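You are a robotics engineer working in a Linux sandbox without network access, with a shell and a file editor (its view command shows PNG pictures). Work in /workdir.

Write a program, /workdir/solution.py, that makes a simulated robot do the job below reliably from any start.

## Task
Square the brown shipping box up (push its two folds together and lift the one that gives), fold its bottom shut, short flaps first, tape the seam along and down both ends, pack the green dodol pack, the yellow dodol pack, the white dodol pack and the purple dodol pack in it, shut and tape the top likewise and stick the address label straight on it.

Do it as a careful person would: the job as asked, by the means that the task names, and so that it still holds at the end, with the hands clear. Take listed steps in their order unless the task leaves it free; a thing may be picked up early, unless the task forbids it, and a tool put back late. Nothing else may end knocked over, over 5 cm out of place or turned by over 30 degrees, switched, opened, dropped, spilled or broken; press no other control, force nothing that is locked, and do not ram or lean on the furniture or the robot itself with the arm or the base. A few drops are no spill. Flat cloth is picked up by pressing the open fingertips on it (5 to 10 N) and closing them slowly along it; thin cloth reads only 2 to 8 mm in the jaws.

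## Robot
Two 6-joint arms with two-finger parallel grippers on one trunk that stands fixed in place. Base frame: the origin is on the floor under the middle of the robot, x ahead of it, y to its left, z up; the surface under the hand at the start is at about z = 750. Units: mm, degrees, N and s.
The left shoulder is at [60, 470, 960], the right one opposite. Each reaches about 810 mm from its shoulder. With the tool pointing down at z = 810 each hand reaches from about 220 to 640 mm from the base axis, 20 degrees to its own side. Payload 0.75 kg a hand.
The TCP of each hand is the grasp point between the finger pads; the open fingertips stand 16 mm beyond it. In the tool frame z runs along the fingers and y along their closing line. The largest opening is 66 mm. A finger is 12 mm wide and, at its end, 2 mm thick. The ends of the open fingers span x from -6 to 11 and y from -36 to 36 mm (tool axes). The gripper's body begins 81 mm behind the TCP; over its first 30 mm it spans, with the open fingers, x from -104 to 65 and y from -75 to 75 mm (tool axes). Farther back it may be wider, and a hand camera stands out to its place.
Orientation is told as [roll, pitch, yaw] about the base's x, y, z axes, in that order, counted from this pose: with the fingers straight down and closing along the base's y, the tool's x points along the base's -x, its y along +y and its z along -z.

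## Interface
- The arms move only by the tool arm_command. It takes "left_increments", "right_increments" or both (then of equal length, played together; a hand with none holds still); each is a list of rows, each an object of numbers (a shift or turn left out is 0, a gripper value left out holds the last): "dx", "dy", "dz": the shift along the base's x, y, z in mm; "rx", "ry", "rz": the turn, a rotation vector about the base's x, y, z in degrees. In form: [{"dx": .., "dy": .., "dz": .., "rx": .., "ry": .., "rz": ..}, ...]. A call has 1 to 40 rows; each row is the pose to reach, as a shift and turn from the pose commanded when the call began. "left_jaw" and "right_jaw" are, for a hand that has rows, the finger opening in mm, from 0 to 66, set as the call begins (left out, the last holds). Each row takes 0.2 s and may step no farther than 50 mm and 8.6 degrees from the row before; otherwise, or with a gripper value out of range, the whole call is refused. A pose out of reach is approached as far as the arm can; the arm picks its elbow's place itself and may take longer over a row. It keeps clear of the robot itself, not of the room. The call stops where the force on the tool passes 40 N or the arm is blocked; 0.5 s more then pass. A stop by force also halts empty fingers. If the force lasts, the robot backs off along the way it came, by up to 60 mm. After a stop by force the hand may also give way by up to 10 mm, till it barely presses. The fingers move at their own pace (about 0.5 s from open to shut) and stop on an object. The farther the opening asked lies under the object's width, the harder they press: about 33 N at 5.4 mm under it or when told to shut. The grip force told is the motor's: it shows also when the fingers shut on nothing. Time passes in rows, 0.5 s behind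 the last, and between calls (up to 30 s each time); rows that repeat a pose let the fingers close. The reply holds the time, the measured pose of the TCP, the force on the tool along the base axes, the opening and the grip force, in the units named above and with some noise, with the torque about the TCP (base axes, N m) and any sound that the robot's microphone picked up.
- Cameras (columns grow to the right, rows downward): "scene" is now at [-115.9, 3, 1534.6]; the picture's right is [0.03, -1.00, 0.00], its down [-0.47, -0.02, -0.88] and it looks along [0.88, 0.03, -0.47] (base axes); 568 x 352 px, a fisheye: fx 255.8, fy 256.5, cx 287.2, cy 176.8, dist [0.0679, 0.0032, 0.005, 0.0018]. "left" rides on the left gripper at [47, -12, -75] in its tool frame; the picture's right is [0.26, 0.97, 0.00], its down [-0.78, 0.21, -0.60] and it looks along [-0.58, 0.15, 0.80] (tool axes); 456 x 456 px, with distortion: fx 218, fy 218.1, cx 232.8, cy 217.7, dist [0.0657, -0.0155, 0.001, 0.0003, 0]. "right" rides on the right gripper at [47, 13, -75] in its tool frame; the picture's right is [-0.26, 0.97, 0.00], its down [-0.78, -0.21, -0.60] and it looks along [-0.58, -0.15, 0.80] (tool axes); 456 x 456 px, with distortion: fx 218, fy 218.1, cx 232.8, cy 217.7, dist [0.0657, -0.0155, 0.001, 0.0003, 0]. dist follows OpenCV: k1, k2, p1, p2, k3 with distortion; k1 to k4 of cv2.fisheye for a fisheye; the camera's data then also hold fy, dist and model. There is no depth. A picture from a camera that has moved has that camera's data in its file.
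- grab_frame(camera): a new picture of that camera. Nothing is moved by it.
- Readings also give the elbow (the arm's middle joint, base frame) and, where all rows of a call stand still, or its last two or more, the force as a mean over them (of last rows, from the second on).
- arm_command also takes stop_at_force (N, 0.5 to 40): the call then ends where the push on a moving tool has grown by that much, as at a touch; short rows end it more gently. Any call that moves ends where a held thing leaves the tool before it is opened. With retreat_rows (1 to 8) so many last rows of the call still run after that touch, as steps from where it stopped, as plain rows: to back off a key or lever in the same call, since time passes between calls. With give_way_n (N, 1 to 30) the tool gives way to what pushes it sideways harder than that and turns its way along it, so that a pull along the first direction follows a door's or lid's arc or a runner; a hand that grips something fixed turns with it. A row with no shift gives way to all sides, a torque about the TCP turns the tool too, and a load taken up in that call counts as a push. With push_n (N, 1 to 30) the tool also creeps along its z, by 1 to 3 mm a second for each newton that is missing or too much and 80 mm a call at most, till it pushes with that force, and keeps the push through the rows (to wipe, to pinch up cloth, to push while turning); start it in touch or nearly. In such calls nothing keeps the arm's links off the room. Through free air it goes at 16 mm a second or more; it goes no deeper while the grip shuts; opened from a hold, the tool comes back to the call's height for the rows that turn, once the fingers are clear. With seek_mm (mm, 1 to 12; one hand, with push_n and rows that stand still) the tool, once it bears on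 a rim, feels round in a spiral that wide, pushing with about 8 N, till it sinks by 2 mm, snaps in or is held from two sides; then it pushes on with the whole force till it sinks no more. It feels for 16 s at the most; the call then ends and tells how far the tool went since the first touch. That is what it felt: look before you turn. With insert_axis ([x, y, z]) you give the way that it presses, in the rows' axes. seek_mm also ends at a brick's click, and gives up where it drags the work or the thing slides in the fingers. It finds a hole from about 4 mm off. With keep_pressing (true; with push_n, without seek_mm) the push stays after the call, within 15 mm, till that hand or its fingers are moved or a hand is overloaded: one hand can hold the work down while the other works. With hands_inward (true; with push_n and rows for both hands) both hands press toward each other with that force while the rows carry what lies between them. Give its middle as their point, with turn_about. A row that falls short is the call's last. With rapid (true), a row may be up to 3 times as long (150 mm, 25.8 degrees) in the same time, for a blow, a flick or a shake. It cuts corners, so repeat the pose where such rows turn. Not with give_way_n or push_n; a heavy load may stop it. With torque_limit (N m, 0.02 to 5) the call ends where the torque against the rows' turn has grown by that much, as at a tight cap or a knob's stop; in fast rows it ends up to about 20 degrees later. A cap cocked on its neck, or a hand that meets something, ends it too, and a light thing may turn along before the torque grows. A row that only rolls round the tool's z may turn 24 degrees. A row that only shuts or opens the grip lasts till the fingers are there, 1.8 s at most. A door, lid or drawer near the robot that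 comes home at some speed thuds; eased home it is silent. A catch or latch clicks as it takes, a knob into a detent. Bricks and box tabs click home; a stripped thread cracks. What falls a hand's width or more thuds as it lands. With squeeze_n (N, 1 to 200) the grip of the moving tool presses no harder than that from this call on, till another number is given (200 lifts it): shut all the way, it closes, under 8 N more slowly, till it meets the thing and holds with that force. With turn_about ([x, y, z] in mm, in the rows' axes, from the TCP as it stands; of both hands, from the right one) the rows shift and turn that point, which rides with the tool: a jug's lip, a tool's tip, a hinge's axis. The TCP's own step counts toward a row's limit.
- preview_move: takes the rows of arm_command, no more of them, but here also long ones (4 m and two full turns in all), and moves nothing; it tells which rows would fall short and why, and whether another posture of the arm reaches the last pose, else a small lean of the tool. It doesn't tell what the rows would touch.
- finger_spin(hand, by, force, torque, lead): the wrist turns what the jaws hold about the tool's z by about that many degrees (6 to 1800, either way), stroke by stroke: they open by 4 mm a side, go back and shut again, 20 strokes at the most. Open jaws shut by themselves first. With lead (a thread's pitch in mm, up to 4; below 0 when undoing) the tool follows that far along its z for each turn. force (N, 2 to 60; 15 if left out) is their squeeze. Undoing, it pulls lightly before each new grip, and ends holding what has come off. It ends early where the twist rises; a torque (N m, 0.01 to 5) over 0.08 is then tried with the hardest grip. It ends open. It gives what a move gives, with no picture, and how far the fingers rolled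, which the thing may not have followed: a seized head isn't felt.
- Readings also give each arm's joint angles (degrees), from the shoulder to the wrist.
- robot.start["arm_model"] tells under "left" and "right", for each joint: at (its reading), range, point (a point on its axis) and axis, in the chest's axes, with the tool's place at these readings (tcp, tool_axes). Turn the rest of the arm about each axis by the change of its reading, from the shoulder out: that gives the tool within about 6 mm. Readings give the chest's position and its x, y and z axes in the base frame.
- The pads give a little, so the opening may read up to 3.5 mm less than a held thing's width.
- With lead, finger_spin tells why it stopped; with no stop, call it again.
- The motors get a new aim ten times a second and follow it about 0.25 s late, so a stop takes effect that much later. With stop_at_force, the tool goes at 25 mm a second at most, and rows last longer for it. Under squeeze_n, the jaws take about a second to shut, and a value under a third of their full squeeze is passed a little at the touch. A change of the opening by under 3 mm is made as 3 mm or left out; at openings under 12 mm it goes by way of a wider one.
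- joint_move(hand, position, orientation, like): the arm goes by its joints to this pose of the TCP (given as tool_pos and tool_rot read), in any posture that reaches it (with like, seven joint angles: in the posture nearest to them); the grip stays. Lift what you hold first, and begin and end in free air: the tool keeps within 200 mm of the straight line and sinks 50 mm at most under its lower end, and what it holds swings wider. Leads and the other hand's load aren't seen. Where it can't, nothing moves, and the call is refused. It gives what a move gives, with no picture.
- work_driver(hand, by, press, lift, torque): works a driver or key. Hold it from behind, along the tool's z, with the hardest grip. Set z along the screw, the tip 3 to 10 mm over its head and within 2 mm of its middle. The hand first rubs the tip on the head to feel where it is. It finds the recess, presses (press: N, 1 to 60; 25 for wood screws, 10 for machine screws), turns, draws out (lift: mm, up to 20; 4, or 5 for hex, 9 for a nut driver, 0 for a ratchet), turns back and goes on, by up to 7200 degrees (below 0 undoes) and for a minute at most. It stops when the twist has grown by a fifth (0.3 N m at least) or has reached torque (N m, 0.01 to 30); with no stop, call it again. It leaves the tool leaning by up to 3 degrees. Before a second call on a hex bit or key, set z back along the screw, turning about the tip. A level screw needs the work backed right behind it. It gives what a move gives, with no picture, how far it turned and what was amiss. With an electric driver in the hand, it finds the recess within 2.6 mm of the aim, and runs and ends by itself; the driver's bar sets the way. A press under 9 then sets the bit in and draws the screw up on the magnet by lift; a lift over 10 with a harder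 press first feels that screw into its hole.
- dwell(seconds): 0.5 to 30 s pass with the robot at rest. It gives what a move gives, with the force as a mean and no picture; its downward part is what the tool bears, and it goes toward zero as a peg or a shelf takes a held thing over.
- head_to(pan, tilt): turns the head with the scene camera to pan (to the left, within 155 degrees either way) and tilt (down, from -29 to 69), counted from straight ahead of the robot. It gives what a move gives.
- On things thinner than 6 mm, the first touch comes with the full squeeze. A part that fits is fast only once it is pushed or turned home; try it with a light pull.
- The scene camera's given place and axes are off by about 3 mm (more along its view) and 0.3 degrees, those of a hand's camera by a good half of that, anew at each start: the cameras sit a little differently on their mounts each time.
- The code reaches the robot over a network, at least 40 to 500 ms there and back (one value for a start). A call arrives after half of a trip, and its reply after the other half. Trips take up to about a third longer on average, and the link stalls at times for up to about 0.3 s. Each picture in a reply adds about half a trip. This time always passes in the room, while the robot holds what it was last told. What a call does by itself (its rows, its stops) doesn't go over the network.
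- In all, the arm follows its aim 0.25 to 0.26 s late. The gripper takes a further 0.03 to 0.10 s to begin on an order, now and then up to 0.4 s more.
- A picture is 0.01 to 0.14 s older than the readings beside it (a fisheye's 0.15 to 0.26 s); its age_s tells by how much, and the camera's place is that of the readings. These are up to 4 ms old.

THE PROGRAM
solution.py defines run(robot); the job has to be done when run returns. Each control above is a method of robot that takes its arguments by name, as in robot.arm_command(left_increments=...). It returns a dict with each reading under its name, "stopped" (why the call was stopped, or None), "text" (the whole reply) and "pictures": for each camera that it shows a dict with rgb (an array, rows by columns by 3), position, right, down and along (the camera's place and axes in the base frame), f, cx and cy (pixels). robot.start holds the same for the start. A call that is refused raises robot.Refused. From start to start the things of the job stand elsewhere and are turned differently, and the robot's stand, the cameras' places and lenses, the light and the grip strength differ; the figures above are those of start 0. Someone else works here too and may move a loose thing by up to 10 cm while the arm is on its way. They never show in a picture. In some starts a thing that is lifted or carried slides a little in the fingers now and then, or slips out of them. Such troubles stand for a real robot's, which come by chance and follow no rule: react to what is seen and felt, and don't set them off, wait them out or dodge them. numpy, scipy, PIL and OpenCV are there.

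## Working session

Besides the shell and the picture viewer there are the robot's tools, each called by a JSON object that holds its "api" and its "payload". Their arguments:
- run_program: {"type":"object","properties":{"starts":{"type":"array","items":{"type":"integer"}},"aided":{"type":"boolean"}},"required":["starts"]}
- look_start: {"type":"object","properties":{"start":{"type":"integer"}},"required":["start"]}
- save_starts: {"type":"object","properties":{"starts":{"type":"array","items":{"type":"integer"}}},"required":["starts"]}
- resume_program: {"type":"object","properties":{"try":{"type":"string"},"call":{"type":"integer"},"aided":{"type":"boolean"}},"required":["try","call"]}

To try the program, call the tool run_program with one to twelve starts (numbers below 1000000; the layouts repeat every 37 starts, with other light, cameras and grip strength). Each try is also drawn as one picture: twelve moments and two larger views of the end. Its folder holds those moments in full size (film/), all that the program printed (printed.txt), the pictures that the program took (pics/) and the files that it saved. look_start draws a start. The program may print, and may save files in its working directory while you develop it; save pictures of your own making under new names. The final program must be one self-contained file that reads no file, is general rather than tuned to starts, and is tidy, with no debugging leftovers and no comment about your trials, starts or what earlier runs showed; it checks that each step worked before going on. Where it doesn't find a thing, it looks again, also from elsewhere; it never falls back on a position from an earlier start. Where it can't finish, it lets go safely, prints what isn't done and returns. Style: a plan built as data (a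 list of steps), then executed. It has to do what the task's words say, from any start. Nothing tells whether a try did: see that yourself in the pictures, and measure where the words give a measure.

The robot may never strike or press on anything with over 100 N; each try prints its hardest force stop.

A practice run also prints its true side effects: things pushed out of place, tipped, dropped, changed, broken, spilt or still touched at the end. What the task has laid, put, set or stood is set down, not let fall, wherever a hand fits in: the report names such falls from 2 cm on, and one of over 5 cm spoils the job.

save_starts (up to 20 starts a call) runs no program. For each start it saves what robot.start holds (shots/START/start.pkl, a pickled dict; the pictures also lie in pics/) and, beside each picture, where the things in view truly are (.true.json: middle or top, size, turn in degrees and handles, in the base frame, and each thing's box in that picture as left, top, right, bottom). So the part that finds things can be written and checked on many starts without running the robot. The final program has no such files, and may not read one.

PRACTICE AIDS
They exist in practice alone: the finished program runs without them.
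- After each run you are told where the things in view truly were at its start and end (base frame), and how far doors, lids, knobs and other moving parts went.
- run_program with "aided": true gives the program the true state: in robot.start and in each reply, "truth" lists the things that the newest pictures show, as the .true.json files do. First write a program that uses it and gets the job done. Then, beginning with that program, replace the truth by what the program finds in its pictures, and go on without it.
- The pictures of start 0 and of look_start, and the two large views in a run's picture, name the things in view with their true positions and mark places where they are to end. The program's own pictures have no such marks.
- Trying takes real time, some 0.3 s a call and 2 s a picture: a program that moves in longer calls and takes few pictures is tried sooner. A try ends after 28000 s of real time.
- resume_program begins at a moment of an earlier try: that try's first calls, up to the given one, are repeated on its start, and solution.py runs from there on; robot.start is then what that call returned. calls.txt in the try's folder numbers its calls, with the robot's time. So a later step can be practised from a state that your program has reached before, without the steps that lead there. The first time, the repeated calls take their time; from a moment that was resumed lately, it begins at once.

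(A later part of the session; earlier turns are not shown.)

```bash
cd /workdir; ls; wc -l prog/*.py
```

```text
__pycache__
bd.sh
dev.py
dry.py
exp
mk.sh
mont.py
old
pics
prog
runs
shots
solution.py
src
start0
tables.json
tables0.json
v
    15 prog/00_head.py
   251 prog/10_geometry.py
   198 prog/20_shapes.py
   236 prog/30_arms.py
   269 prog/40_view.py
   257 prog/50_world.py
   334 prog/60_paths.py
   180 prog/70_room.py
   246 prog/80_steps.py
    18 prog/90_run.py
    96 prog/95_debug.py
    30 prog/96_devrun.py
  2130 total
```

```bash
cd /workdir; cat prog/00_head.py prog/10_geometry.py prog/20_shapes.py
```

```text
"""Squares a flat shipping box up, shuts and tapes its bottom, packs it, shuts and tapes its top and labels it."""

import functools
import itertools
import math

import cv2
import numpy as np
from scipy.spatial.transform import Rotation


class Failed(Exception):
    """A step did not work."""


# ---------------------------------------------------------------- geometry (mm, degrees)

X, Y, UP = np.eye(3)
SIDE = {"left": 1.0, "right": -1.0}
OTHER = {"left": "right", "right": "left"}


def vec(*v):
    return np.array(v, float)


def norm(v):
    return math.sqrt(np.dot(v, v))


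def unit(v):
    return np.asarray(v, float) / norm(v)


def sin(degrees):
    return math.sin(math.radians(degrees))


def cos(degrees):
    return math.cos(math.radians(degrees))


def atan(y, x):
    return math.degrees(math.atan2(y, x))


def acos(x):
    return math.degrees(math.acos(max(-1.0, min(1.0, x))))


def wrap(degrees, period=360.0):
    return (degrees + period / 2) % period - period / 2


def cross(a, b):
    return vec(a[1] * b[2] - a[2] * b[1], a[2] * b[0] - a[0] * b[2], a[0] * b[1] - a[1] * b[0])


def from_rotvec(v):
    return cv2.Rodrigues(np.radians(np.asarray(v, float)))[0]


def rotvec(R):
    return np.degrees(cv2.Rodrigues(np.ascontiguousarray(R))[0].ravel())


def rot(axis, degrees):
    return from_rotvec(unit(axis) * degrees)


def pose(R=None, p=None):
    T = np.eye(4)
    if R is not None:
        T[:3, :3] = R
    if p is not None:
        T[:3, 3] = p
    return T


def level(x, y, z, yaw):
    return pose(rot(UP, yaw), (x, y, z))


def small_move(p):
    """The pose of three turns and three shifts."""
    return pose(from_rotvec(p[:3]), p[3:6])


def yaw_of(T):
    return atan(T[1, 0], T[0, 0])


def inv(T):
    return pose(T[:3, :3].T, -T[:3, :3].T @ T[:3, 3])


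def apply(T, points):
    return np.asarray(points, float) @ T[:3, :3].T + T[:3, 3]


def shifted(T, d):
    return pose(T[:3, :3], T[:3, 3] + d)


def raised(T, height):
    return shifted(T, UP * height)


def backed(T, distance):
    return shifted(T, -distance * T[:3, 2])


def blend(A, B, t):
    R = from_rotvec(t * rotvec(B[:3, :3] @ A[:3, :3].T)) @ A[:3, :3]
    return pose(R, A[:3, 3] + t * (B[:3, 3] - A[:3, 3]))


def gap(A, B):
    """Distance and angle between two poses."""
    return norm(A[:3, 3] - B[:3, 3]), acos(((A[:3, :3] * B[:3, :3]).sum() - 1) / 2)


def lean(bearing, tilt):
    """The direction that leans from straight down toward a bearing."""
    return vec(cos(bearing) * sin(tilt), sin(bearing) * sin(tilt), -cos(tilt))


def tool_axes(along, closing):
    """Axes of a tool whose fingers point `along` and close as nearly as can be along `closing`."""
    z = unit(along)
    y = unit(closing - z * np.dot(closing, z))
    return np.column_stack([cross(y, z), y, z])


def touching(R, point, part):
    """The tool pose with axes R that has its point `part` on `point`."""
    return pose(R, point - R @ np.asarray(part, float))


def pushing(place):
    """A place on a path is a pose, or a pose and the force to push with there."""
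    return place if isinstance(place, tuple) else (place, np.zeros(3))


def spaced(starts, paths, step, turn):
    """The paths of one or two hands cut into rows of pose and push that keep in step with each other."""
    rows, at = {h: [] for h in paths}, {h: pushing(place) for h, place in starts.items()}
    for i in range(max(map(len, paths.values()))):
        to = {h: pushing(p[min(i, len(p) - 1)]) for h, p in paths.items()}
        n = math.ceil(max(max(*np.divide(gap(at[h][0], to[h][0]), (step, turn)), norm(at[h][1] - to[h][1]) / 3, 1)
                          for h in paths))
        for h in paths:
            rows[h] += [(blend(at[h][0], to[h][0], k / n), at[h][1] + k / n * (to[h][1] - at[h][1]))
                        for k in range(1, n + 1)]
        at = to
    return rows


def whole(path):
    """A path is a dict of named legs, each a list of places."""
    return [place for leg in path.values() for place in leg]


def along(path, step=30.0, turn=7.0):
    """Closely spaced poses of one path."""
    poses = [pushing(place)[0] for place in path]
    return [T for T, _ in spaced({0: poses[0]}, {0: poses}, step, turn)[0]]


# ---------------------------------------------------------------- arm kinematics

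UPPER_ARM, UPPER_ARM_BEND, FOREARM, HAND_LENGTH = 305.9, 11.31, 300.0, 199.8
JOINT_LOW = vec(-175, -104, 22, -175, -105, -175)
JOINT_HIGH = vec(175, 70, 178, 175, 126, 175)
TOOL_DOWN = np.diag([-1.0, 1.0, -1.0])


def turn_zy(a, b):
    """A turn about z, then one about the turned y."""
    ca, sa, cb, sb = cos(a), sin(a), cos(b), sin(b)
    return np.array([[ca * cb, -sa, ca * sb], [sa * cb, ca, sa * sb], [-sb, 0, cb]])


def joint_margin(q):
    return float(min((q - JOINT_LOW).min(), (JOINT_HIGH - q).min()))


class Chain:
    """The links and the six joints of an arm."""

    def __init__(self, hand):
        self.hand, self.sign, self.shoulder = hand, -SIDE[hand], vec(59.7, 470 * SIDE[hand], 960)

    def forward(self, q):
        """Tool pose, elbow and wrist."""
        s = self.sign
        elbow = self.shoulder + turn_zy(s * q[0], q[1] + UPPER_ARM_BEND)[:, 2] * UPPER_ARM
        R = turn_zy(s * q[0], q[1] + q[2])
        wrist = elbow + R[:, 2] * FOREARM
        R = R @ turn_zy(s * q[3], q[4]) @ turn_zy(s * q[5], 0)
        return pose(R, wrist + R[:, 2] * HAND_LENGTH), elbow, wrist

    def tool(self, q):
        return self.forward(q)[0]

    def postures(self, T):
        """Both wrist postures for a tool pose, within the joints' ranges or not; none if it is too far."""
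        s, w = self.sign, T[:3, 3] - T[:3, 2] * HAND_LENGTH - self.shoulder
        d = norm(w)
        if not 60 < d < UPPER_ARM + FOREARM:
            return []
        swing = atan(w[1], w[0])
        q1 = acos(w[2] / d) - acos((UPPER_ARM ** 2 + d * d - FOREARM ** 2) / (2 * UPPER_ARM * d)) - UPPER_ARM_BEND
        q2 = 180 - acos((UPPER_ARM ** 2 + FOREARM ** 2 - d * d) / (2 * UPPER_ARM * FOREARM)) + UPPER_ARM_BEND
        M = turn_zy(swing, q1 + q2).T @ T[:3, :3]
        a, b, c = atan(M[1, 2], M[0, 2]), acos(M[2, 2]), atan(M[2, 1], -M[2, 0])
        return [vec(s * swing, q1, q2, s * a, b, s * c),
                vec(s * swing, q1, q2, s * wrap(a + 180), -b, s * wrap(c + 180))]

    def nearest(self, T, like):
        return min(self.postures(T), key=lambda q: np.abs(wrap(q - like))[3:].sum(), default=None)

    def follow(self, poses, q, margin=1.5):
        """Joint angles along closely spaced poses from the posture q on; None where the arm cannot follow."""
        course = []
        for T in poses:
            last, q = q, self.nearest(T, q)
            if q is None or joint_margin(q) < margin or np.abs(q - last).max() > 45:
                return None
            course.append(q)
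        return course

    def courses(self, path, margin=3.0):
        """The ways in which the joints can take the tool along a path."""
        if not all(self.postures(pushing(place)[0]) for place in path):
            return []
        poses = along(path)
        return [course for q in self.postures(poses[0]) for course in [self.follow(poses, q, margin)] if course]

    def torques(self, q, load, push, tip):
        """What each joint bears (N m) with a held `load` (kg, middle) while the tool's point `tip` pushes."""
        T, elbow, wrist = self.forward(q)
        s, shoulder = self.sign, self.shoulder
        pitch, forearm = rot(UP, s * q[0])[:, 1], unit(wrist - elbow)
        axes = np.array([s * UP, pitch, pitch, s * forearm, rot(forearm, s * q[3]) @ pitch, s * T[:3, 2]])
        origins = np.array([shoulder, shoulder, elbow, wrist, wrist, wrist])
        torques, weight = np.zeros(6), -9.81 * UP
        for force, at, joints in ((0.8 * weight, shoulder + 0.75 * (elbow - shoulder), 2),
                                  (0.75 * weight, elbow + 0.55 * (wrist - elbow), 3),
                                  (0.9 * weight, apply(T, (-8, 0, -120)), 6),
                                  (load[0] * weight, apply(T, load[1]), 6), (-push, apply(T, tip), 6)):
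            torques[:joints] += (axes[:joints] * np.cross((at - origins[:joints]) / 1000, force)).sum(1)
        return torques

    def clearance(self, course, points, obstacles, needed=-math.inf):
        """How near the points of the hand, and the forearm, come to the obstacles; gives up once below `needed`."""
        least = math.inf
        for q in course:
            T, elbow, wrist = self.forward(q)
            least = min(least, obstacles.clearance(apply(T, points)),
                        obstacles.clearance(np.linspace(elbow, wrist, 12), 90) - 32)
            if least < needed:
                break
        return least


# ---------------------------------------------------------------- shapes of the things and of the robot

class Solids:
    """Blocks and cylinders (round about their own z), each with middle, axes, half sizes and colour."""

    def __init__(self, middles, axes, sizes, colours, rounds=None):
        self.middles, self.axes = np.reshape(middles, (-1, 3)), np.reshape(axes, (-1, 3, 3))
        self.sizes, self.colours = np.reshape(sizes, (-1, 3)), list(colours)
        self.rounds = np.zeros(len(self.colours), bool) if rounds is None else np.array(rounds, bool)

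    def __add__(self, other):
        return Solids(np.r_[self.middles, other.middles], np.r_[self.axes, other.axes], np.r_[self.sizes, other.sizes],
                      self.colours + other.colours, np.r_[self.rounds, other.rounds])

    def __getitem__(self, index):
        return Solids(self.middles[index], self.axes[index], self.sizes[index], np.array(self.colours)[index],
                      self.rounds[index])

    def at(self, T):
        return Solids(apply(T, self.middles), T[:3, :3] @ self.axes, self.sizes, self.colours, self.rounds)

    def grown(self, by):
        return Solids(self.middles, self.axes, self.sizes + by, self.colours, self.rounds)

    def place(self, index, local):
        """Points given as fractions of the half sizes of the solids `index`."""
        return self.middles[index] + np.einsum("nij,nj->ni", self.axes[index], local * self.sizes[index])

    def points(self, pitch=16.0):
        """Points all over the surfaces."""
        index, local = [], []
        for i, size in enumerate(self.sizes):
            grid = np.array(list(itertools.product(*(np.linspace(-1, 1, math.ceil(2 * s / pitch) + 1) for s in size))))
            grid = grid[np.abs(grid).max(1) == 1]
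            if self.rounds[i]:
                grid[:, :2] /= np.maximum(np.hypot(grid[:, 0], grid[:, 1]), 1)[:, None]
            index += [i] * len(grid)
            local.append(grid)
        return self.place(index, np.concatenate(local))

    def distance(self, points):
        """From each point to the nearest solid; below zero inside."""
        local = np.abs((points - self.middles[:, None]) @ self.axes)
        local[self.rounds, :, 0] = np.hypot(local[self.rounds, :, 0], local[self.rounds, :, 1])
        local[self.rounds, :, 1] = 0
        d = local - self.sizes[:, None]
        return (np.sqrt((np.maximum(d, 0) ** 2).sum(-1)) + np.minimum(d.max(-1), 0)).min(0, initial=np.inf)

    def clearance(self, points, enough=60.0):
        """The least distance of any of the points, counted up to `enough`."""
        low, high = points.min(0) - enough, points.max(0) + enough
        extent = np.einsum("pij,pj->pi", np.abs(self.axes), self.sizes)
        near = ((self.middles + extent > low) & (self.middles - extent < high)).all(1)
        return min(enough, self[near].distance(points).min()) if near.any() else enough

    def hits(self, origin, rays):
        """How far each ray goes till it meets each solid (rays by solids); infinite where it misses."""
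        o = ((origin - self.middles)[:, None] @ self.axes)
        d = rays @ self.axes
        d[np.abs(d) < 1e-9] = 1e-9
        a, b = (-self.sizes[:, None] - o) / d, (self.sizes[:, None] - o) / d
        near, far = np.minimum(a, b).max(-1), np.maximum(a, b).min(-1)
        for i in np.flatnonzero(self.rounds):
            slope, half = (d[i, :, :2] ** 2).sum(1), d[i, :, :2] @ o[i, 0, :2]
            root = half ** 2 - slope * (o[i, 0, :2] @ o[i, 0, :2] - self.sizes[i, 0] ** 2)
            near[i] = np.where(root > 0, np.maximum(near[i], (-half - np.sqrt(np.abs(root))) / slope), np.inf)
            far[i] = np.minimum(far[i], (-half + np.sqrt(np.abs(root))) / slope)
        return np.where((near <= far) & (near > 0), near, np.inf).T


def block(colour, low, high):
    return Solids(np.add(low, high) / 2, np.eye(3), np.subtract(high, low) / 2, [colour])


def cylinder(colour, x, y, radius, low, high):
    return Solids((x, y, (low + high) / 2), np.eye(3), (radius, radius, (high - low) / 2), [colour], [True])


def link(start, end, radius):
    axes = tool_axes(end - start, cross(end - start, vec(0.01, 0.02, 1)))
    return Solids((start + end) / 2, axes, (radius, radius, norm(end - start) / 2 + radius / 2), ["robot"], [True])


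NOTHING = Solids([], [], [], [])
BENCH_Z = 750.0
BENCH = block("bench", (220, -1500, 700), (1200, 900, BENCH_Z))
STAND = (block("robot", (-300, -620, 700), (175, 620, 834)) + block("robot", (-300, -60, 700), (-60, 60, 1600))
         + cylinder("robot", 60, 470, 65, 800, 1000) + cylinder("robot", 60, -470, 65, 800, 1000))

# The hand, in the tool's frame. Its fingers taper to a thin tip.
TIP = vec(3.5, 0, 16)
HAND_BODY = (block("robot", (-30, -75, -105), (15, 75, -75)) + block("robot", (30, -34, -97), (65, 34, -68))
             + block("robot", (-104, -25, -140), (-40, 25, -81)) + block("robot", (-40, -35, -215), (35, 35, -105)))
HAND_BODY_POINTS = HAND_BODY.points()
FINGER_LEVELS = (16, 8, 0, -10, -20, -30, -42, -55, -68)
CAMERA_IN_TOOL = {hand: pose(tool_axes(vec(-0.58, 0.15 * s, 0.8), vec(-0.78, 0.21 * s, -0.6)), (47, -12.5 * s, -75))
                  for hand, s in SIDE.items()}


def finger_section(z):
    """Least x, greatest x and thickness of a finger at this z of the tool."""
    return (np.interp(-z, (-16, 52), (-4, -32)), np.interp(-z, (-16, 52), (11, 31)),
            np.interp(-z, (-16, 30, 55), (2, 20, 25)))


def hand_points(opening):
    fingers = [(x, s * (opening / 2 + y), z) for z in FINGER_LEVELS for low, high, thick in [finger_section(z)]
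               for x in np.linspace(low, high, 2 if z > 0 else 4) for y in (0, thick) for s in (-1, 1)]
    return np.r_[fingers, HAND_BODY_POINTS]


def hand_solids(opening):
    solids = HAND_BODY
    for outer, inner in zip(FINGER_LEVELS, FINGER_LEVELS[1:]):
        low, high, thick = finger_section(inner)
        solids = (solids + block("robot", (low, opening / 2, inner), (high, opening / 2 + thick, outer))
                  + block("robot", (low, -opening / 2 - thick, inner), (high, -opening / 2, outer)))
    return solids


# The box: four walls and eight flaps. Standing, its x runs along the seam, away from the robot.
LENGTH, WIDTH, BOARD, FLAP, SLOT = 220.0, 160.0, 3.5, 81.0, 3.0
RIGHT, NEAR, LEFT, FAR = range(4)
HALF_HEIGHT, OUTWARD = vec(48, 44, 48, 44), np.array([-Y, -X, Y, X])
OPEN, SHUT = np.zeros(4), np.full(4, 90.0)


def box_solids(square, lower, upper):
    """The box about its middle. `square` is 90 once it is squared up; a flap is at 0 in line with its wall."""
    across, outward = vec(-cos(square), sin(square), 0), vec(sin(square), cos(square), 0)
    normal = np.array([-Y, -outward, Y, outward])
    middle = np.array([-across * WIDTH, -X * LENGTH, across * WIDTH, X * LENGTH]) / 2 + normal * BOARD / 2
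    lengthwise, up = np.array([X, across, X, across]), np.tile(UP, (4, 1))
    half, thin = vec(LENGTH, WIDTH, LENGTH, WIDTH) / 2, np.full(4, BOARD / 2)
    middles, axes, sizes = [middle], [np.stack([lengthwise, up, normal], -1)], [np.c_[half, HALF_HEIGHT, thin]]
    for flaps, sign in ((lower, -1), (upper, 1)):
        t = np.radians(flaps)[:, None]
        out, face = sign * up * np.cos(t) - normal * np.sin(t), normal * np.cos(t) + sign * up * np.sin(t)
        middles.append(middle + sign * up * HALF_HEIGHT[:, None] + out * FLAP / 2 + (face - normal) * BOARD / 2)
        axes.append(np.stack([lengthwise, out, face], -1))
        sizes.append(np.c_[half - SLOT, np.full(4, FLAP / 2), thin])
    return Solids(np.concatenate(middles), np.concatenate(axes), np.concatenate(sizes), ["card"] * 12)


class Box:
    """The box's stance ("lying", "bottom up" or "upright"), its place on the bench and how it is folded.

    Lying, the x of its place runs from the left fold to the right one; standing, `flaps` are the upper ones.
    """

    def __init__(self, stance, place, square=90.0, flaps=OPEN):
        self.stance, self.place, self.square, self.flaps = stance, place, square, np.array(flaps, float)

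    def but(self, **changes):
        return Box(**dict(vars(self), **changes))

    @property
    def frame(self):
        """Its middle in the frame of its place."""
        if self.stance == "lying":
            return pose(np.column_stack([-X, UP, Y]), UP * (BOARD + WIDTH / 2 * sin(self.square)))
        return pose(None, UP * (HALF_HEIGHT[0] + (FLAP if self.stance == "bottom up" else 2)))

    @property
    def middle(self):
        return self.place @ self.frame

    @property
    def lid(self):
        """The middle of the upper face, once that is shut."""
        return raised(self.middle, HALF_HEIGHT[0] + BOARD)

    def body(self):
        return box_solids(self.square, SHUT if self.stance == "upright" else OPEN, self.flaps)

    def shape(self):
        return self.body().at(self.frame)

    def solids(self):
        return self.body().at(self.middle)


# A pack, the feeder and the gun have their frames on the bench under their middles; x is along the long side of a
# pack, into the feeder from its label's side, and toward the gun's roller.
PACK_SIZE = vec(85, 48, 36)
PACK_COLOURS = ("green", "yellow", "white", "purple")
FEEDER = block("slate", (-59, -60, 0), (59, 60, 74.5))
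LABEL = block("white", (-45, -30, -0.2), (45, 30, 0.2))
LABEL_ON_FEEDER = pose(None, (-37, 0, 75))
GUN = (cylinder("red", 35.5, 8, 36, 5, 55) + cylinder("tape", 35.5, 8, 54.5, 5, 53)
       + block("red", (-153, -28.8, 11), (-22, -7.2, 47)) + cylinder("black", 141, -50, 11, 4, 55)
       + block("steel", (-38, -38, 0), (130, 0, 3)) + block("steel", (85, -38, 0), (130, -22, 53)))
ROLLER = vec(141, -50, 29)
SHAPES = {colour: block(colour, PACK_SIZE * (-0.5, -0.5, 0), PACK_SIZE * (0.5, 0.5, 1)) for colour in PACK_COLOURS}
SHAPES.update(feeder=FEEDER + LABEL.at(LABEL_ON_FEEDER), gun=GUN, label=LABEL)
MASSES = dict(dict.fromkeys(PACK_COLOURS, 0.15), gun=0.4)
```

```bash
cd /workdir; cat prog/30_arms.py
```

```text
# ---------------------------------------------------------------- moving soft arms accurately

SAG = vec(1.0, 0.19, 0.10, 0.7, 0.4, 1.5)
FRICTION = vec(0.19, 0.62, 0.25, 0.24, 0.33, 0.30)
FRICTION_PER_LOAD = vec(0, 0.07, 0.11, 0, 0, 0)
ROW_KEYS = ("dx", "dy", "dz", "rx", "ry", "rz")
REST, WORKING = vec(-10, -15, 85, 0, 95, 0), vec(35, 20, 85, 0, 75, 35)
NO_LOAD = (0.0, np.zeros(3))
WIDE_OPEN = 66.0


class Arm(Chain):
    """One arm: its calibration, what it holds, what it was last told and the joint angles it truly has."""

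    def __init__(self, hand, reply):
        super().__init__(hand)
        self.nominal, self.offsets, self.mount = Chain(hand), np.zeros(6), np.eye(4)
        self.holds, self.in_hand, self.held, self.load = None, np.eye(4), None, NO_LOAD
        self.push, self.tip = np.zeros(3), TIP
        self.heading, self.bias = np.zeros(6), np.zeros((2, 6))
        self.read(reply)
        self.told, self.aim_q = self.read_T, self.q

    def read(self, reply):
        R = Rotation.from_euler("xyz", reply[self.hand + "_tool_rot"], degrees=True).as_matrix()
        self.read_T = pose(R @ TOOL_DOWN, reply[self.hand + "_tool_pos"])
        self.read_q = self.solve_reading(self.read_T, np.delete(np.array(reply[self.hand + "_joint angles"], float), 2))
        self.opening = reply[self.hand + "_gripper_width"]

    def solve_reading(self, T, joints):
        q = self.nominal.nearest(T, joints)
        return q if q is not None and np.abs(q - joints).max() < 1.5 else joints

    def adjust(self, offsets, shift, mount):
        """Sets the calibration. The readings are about right in the middle of the work space, but for `shift`."""
        self.aim_q = self.aim_q + offsets - self.offsets
        self.offsets, self.mount = offsets, mount
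        drift = self.nominal.tool(WORKING + offsets)[:3, 3] - self.nominal.tool(WORKING)[:3, 3]
        self.shoulder = self.nominal.shoulder - drift + shift

    @property
    def q(self):
        return self.read_q + self.offsets

    @property
    def T(self):
        return self.tool(self.q)

    @property
    def aim(self):
        return self.tool(self.aim_q)

    def solids(self, q=None):
        T, elbow, wrist = self.forward(self.q if q is None else q)
        return hand_solids(self.opening).at(T) + link(elbow, wrist, 32) + link(self.shoulder, elbow, 36)

    def points(self):
        """Points of the hand and of what it holds, in the tool's frame."""
        return np.r_[hand_points(self.opening), self.held.points() if self.held else np.zeros((0, 3))]

    def hold(self, name, in_hand=None):
        """Notes what the hand holds, if anything, and its pose in the tool's frame."""
        self.holds, self.in_hand, self.held, self.load = name, in_hand, None, NO_LOAD
        if name:
            self.held = SHAPES[name].at(in_hand)
            self.load = (MASSES.get(name, 0.0), self.held.middles[0])

    def best_path(self, paths, points, obstacles, needed=4.0):
        """The path that keeps best clear of obstacles, limits and a straight wrist, and its first posture; or None."""
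        found = []
        for rank, path in enumerate(paths):
            for course in self.courses(whole(path)):
                ease = min(15, *map(joint_margin, course)) + min(20, *(abs(q[4]) for q in course))
                found.append((ease - rank - np.abs(course[0] - self.aim_q).sum() / 50, path, course))
        best = (-math.inf, None)
        for ease, path, course in sorted(found, key=lambda option: -option[0]):
            if ease + 20 > best[0]:
                room = self.clearance(course, points, obstacles, needed)
                if room >= needed and ease + min(room, 20) > best[0]:
                    best = (ease + min(room, 20), (path, course[0]))
        return best[1]

    def order(self, q, push):
        """The pose to tell the robot so that the joints come to rest at q, sag and friction allowed for."""
        self.heading = np.clip(self.heading + 2.5 * (q - self.aim_q), -1, 1)
        self.aim_q, self.push = q, push
        torques = self.torques(q, self.load, push, self.tip)
        told = q - self.offsets - SAG * torques + self.heading * (FRICTION + FRICTION_PER_LOAD * np.abs(torques))
        told += (self.bias[0] * (1 - self.heading) + self.bias[1] * (1 + self.heading)) / 2
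        return self.nominal.tool(np.clip(told, JOINT_LOW - (0, 0, 3, 0, 0, 0) + 0.5, JOINT_HIGH - 0.5))

    def ways_out(self, q, obstacles, margin):
        """Straight moves from a posture into free air that come no nearer to anything; the shortest first."""
        T, points = self.tool(q), self.points()
        nearest = self.clearance([q], points, obstacles)
        found = [[]] if nearest >= margin else []
        home = unit((self.shoulder - T[:3, 3]) * (1, 1, 0))
        for back, up, homeward in ((0, 50, 0), (50, 0, 0), (0, 0, 60), (40, 60, 0), (0, 120, 0), (110, 0, 0),
                                   (0, 100, 70), (0, 200, 0), (0, 180, 140)):
            course = self.follow(along([T, shifted(backed(T, back), UP * up + home * homeward)], 15), q)
            if (course and self.clearance(course[-1:], points, obstacles) >= margin
                    and self.clearance(course, points, obstacles) >= min(nearest, margin) - 2):
                found.append(course)
        return found

    def free_course(self, goal, obstacles, margin):
        """Joint angles that lead to a posture clear of the obstacles, or None."""
        start, points, rng = self.aim_q, self.points(), np.random.default_rng(0)
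        outs, ins = self.ways_out(start, obstacles, margin), self.ways_out(goal, obstacles, margin)
        pairs = sorted(itertools.product(range(len(outs)), range(len(ins))), key=sum)
        tries = [(i, j, None) for i, j in pairs[:12]] + [(i, j, REST) for i, j in pairs[:6]]
        tries += [(i, j, None) for i, j in pairs[12:]]
        tries += [(*pairs[rng.integers(len(pairs))], (start + goal) / 2 + rng.normal((-10, -15, 0, 0, 0, 0), 25))
                  for _ in range(150 if pairs else 0)]
        for i, j, via in tries:
            if via is not None and joint_margin(via) < 3:
                continue
            stops = [([start] + outs[i])[-1]] + ([] if via is None else [via]) + [([goal] + ins[j])[-1]]
            middle = [q for a, b in zip(stops, stops[1:]) for q in joint_line(a, b)]
            if self.clearance(middle[1::2] + middle[::2], points, obstacles, margin - 1) >= margin - 1:
                return outs[i] + middle + ([goal] + ins[j])[-2::-1]
        return None


def joint_line(a, b):
    """Closely spaced joint angles from one posture to another."""
    turn = np.abs(b - a)
    steps = max(turn @ vec(11, 10, 8, 3.5, 3.5, 1.5) / 45, turn[3:].sum() / 9, 1)
    return list(np.linspace(a, b, math.ceil(steps) + 1)[1:])


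class Body:
    """Both arms, moved in true coordinates."""

    def __init__(self, robot):
        self.robot, self.reply = robot, robot.start
        self.arms = {hand: Arm(hand, robot.start) for hand in SIDE}
        self.sounds = []

    def __getitem__(self, hand):
        return self.arms[hand]

    def call(self, name, **arguments):
        try:
            self.reply = getattr(self.robot, name)(**arguments)
        except self.robot.Refused as refusal:
            raise Failed(f"the robot refused a move: {refusal}") from None
        for arm in self.arms.values():
            arm.read(self.reply)
        self.sounds += [line for line in self.reply["text"].split("\n") if "heard" in line]
        return self.reply["stopped"]

    def wait(self, seconds):
        self.call("dwell", seconds=seconds)

    def send(self, told, jaws=None, **options):
        """Plays told poses. After a stop the arms take their place as their aim, and the move counts as failed."""
        rows = spaced({h: self[h].told for h in told}, told, 48, 8.3)
        for k in range(0, len(next(iter(rows.values()))), 40):
            arguments = dict(options, **{h + "_jaw": float(opening) for h, opening in (jaws or {}).items()})
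            for hand, places in rows.items():
                A, poses = self[hand].told, [T for T, _ in places[k:k + 40]]
                arguments[hand + "_increments"] = [
                    dict(zip(ROW_KEYS, map(float, np.r_[B[:3, 3] - A[:3, 3], rotvec(B[:3, :3] @ A[:3, :3].T)])))
                    for B in poses]
                self[hand].told = poses[-1]
            stopped = self.call("arm_command", **arguments)
            if stopped:
                for hand in rows:
                    self.swing(hand, self[hand].q)
                raise Failed(f"a move was stopped: {stopped}")

    def go(self, paths, jaws=None, step=36.0, turn=7.0, hold=0, **options):
        """Moves one or both hands along straight lines through the given places."""
        rows = spaced({h: (self[h].aim, self[h].push) for h in paths}, paths, step, turn)
        rows = {h: places + places[-1:] * hold for h, places in rows.items()}
        solved = {h: self[h].follow([T for T, _ in places], self[h].aim_q, 1) for h, places in rows.items()}
        for hand, course in solved.items():
            if course is None:
                raise Failed(f"the {hand} hand cannot follow a path to {rows[hand][-1][0][:3, 3].round()}")
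        self.send({h: [self[h].order(q, push) for q, (_, push) in zip(solved[h], rows[h])] for h in rows},
                  jaws, **options)

    def play(self, paths, *legs, **options):
        """Moves one or both hands along these legs of their paths."""
        self.go({hand: [place for leg in legs for place in path[leg]] for hand, path in paths.items()}, **options)

    def expect(self, hands, tolerance, trouble):
        """Checks that hands in touch with something got where they were sent."""
        if any(gap(self[hand].T, self[hand].aim)[0] > tolerance for hand in hands):
            raise Failed(trouble)

    def grip(self, hand, opening, squeeze=200):
        self.send({hand: [self[hand].told] * 2}, {hand: opening}, squeeze_n=squeeze)
        return self[hand].opening

    def swing(self, hand, q):
        """Goes by the joints; this also makes the told pose known exactly."""
        arm = self[hand]
        arm.aim_q = arm.q
        arm.told = arm.order(q, np.zeros(3))
        angles = Rotation.from_matrix(arm.told[:3, :3] @ TOOL_DOWN).as_euler("xyz", degrees=True)
        return self.call("joint_move", hand=hand, position=arm.told[:3, 3].tolist(), orientation=angles.tolist(),
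                         like=np.insert(q, 2, 0).tolist())

    def travel(self, hand, goal, obstacles):
        """Takes a hand through free air to a posture."""
        arm, other = self[hand], self[OTHER[hand]]
        obstacles = obstacles + other.solids().grown(8) + (other.held.at(other.T) if other.held else NOTHING)
        for margin in (25, 12):
            course = arm.free_course(goal, obstacles, margin)
            if course:
                break
        else:
            raise Failed(f"no free way for the {hand} hand to {arm.tool(goal)[:3, 3].round()}")
        # Rows cannot lead through a straight wrist, so that part goes by the joints, a few steps at a time.
        straight = [min(abs(a[4]), abs(b[4])) < 9 or a[4] * b[4] < 0 for a, b in zip([arm.aim_q] + course, course)]
        for by_joints, part in itertools.groupby(zip(straight, course), key=lambda pair: pair[0]):
            part = [q for _, q in part]
            if not by_joints:
                self.send({hand: [arm.order(q, np.zeros(3)) for q in part]})
            elif any(self.swing(hand, q) for q in part[::-4][::-1]):
                self.swing(hand, arm.q)
                raise Failed(f"the {hand} hand was stopped on its way")
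        self.settle(hand)

    def settle(self, *hands):
        """After a move in free air: learns from what error remains, for the moves to come."""
        for hand in hands:
            arm = self[hand]
            if gap(arm.T, arm.aim)[0] > 14 or np.abs(arm.aim_q - arm.q).max() > 25:
                self.swing(hand, arm.q)
                raise Failed(f"the {hand} hand did not get to its place")
            arm.bias += 0.5 * np.clip(arm.aim_q - arm.q, -0.5, 0.5) * [arm.heading < -0.8, arm.heading > 0.8]
```

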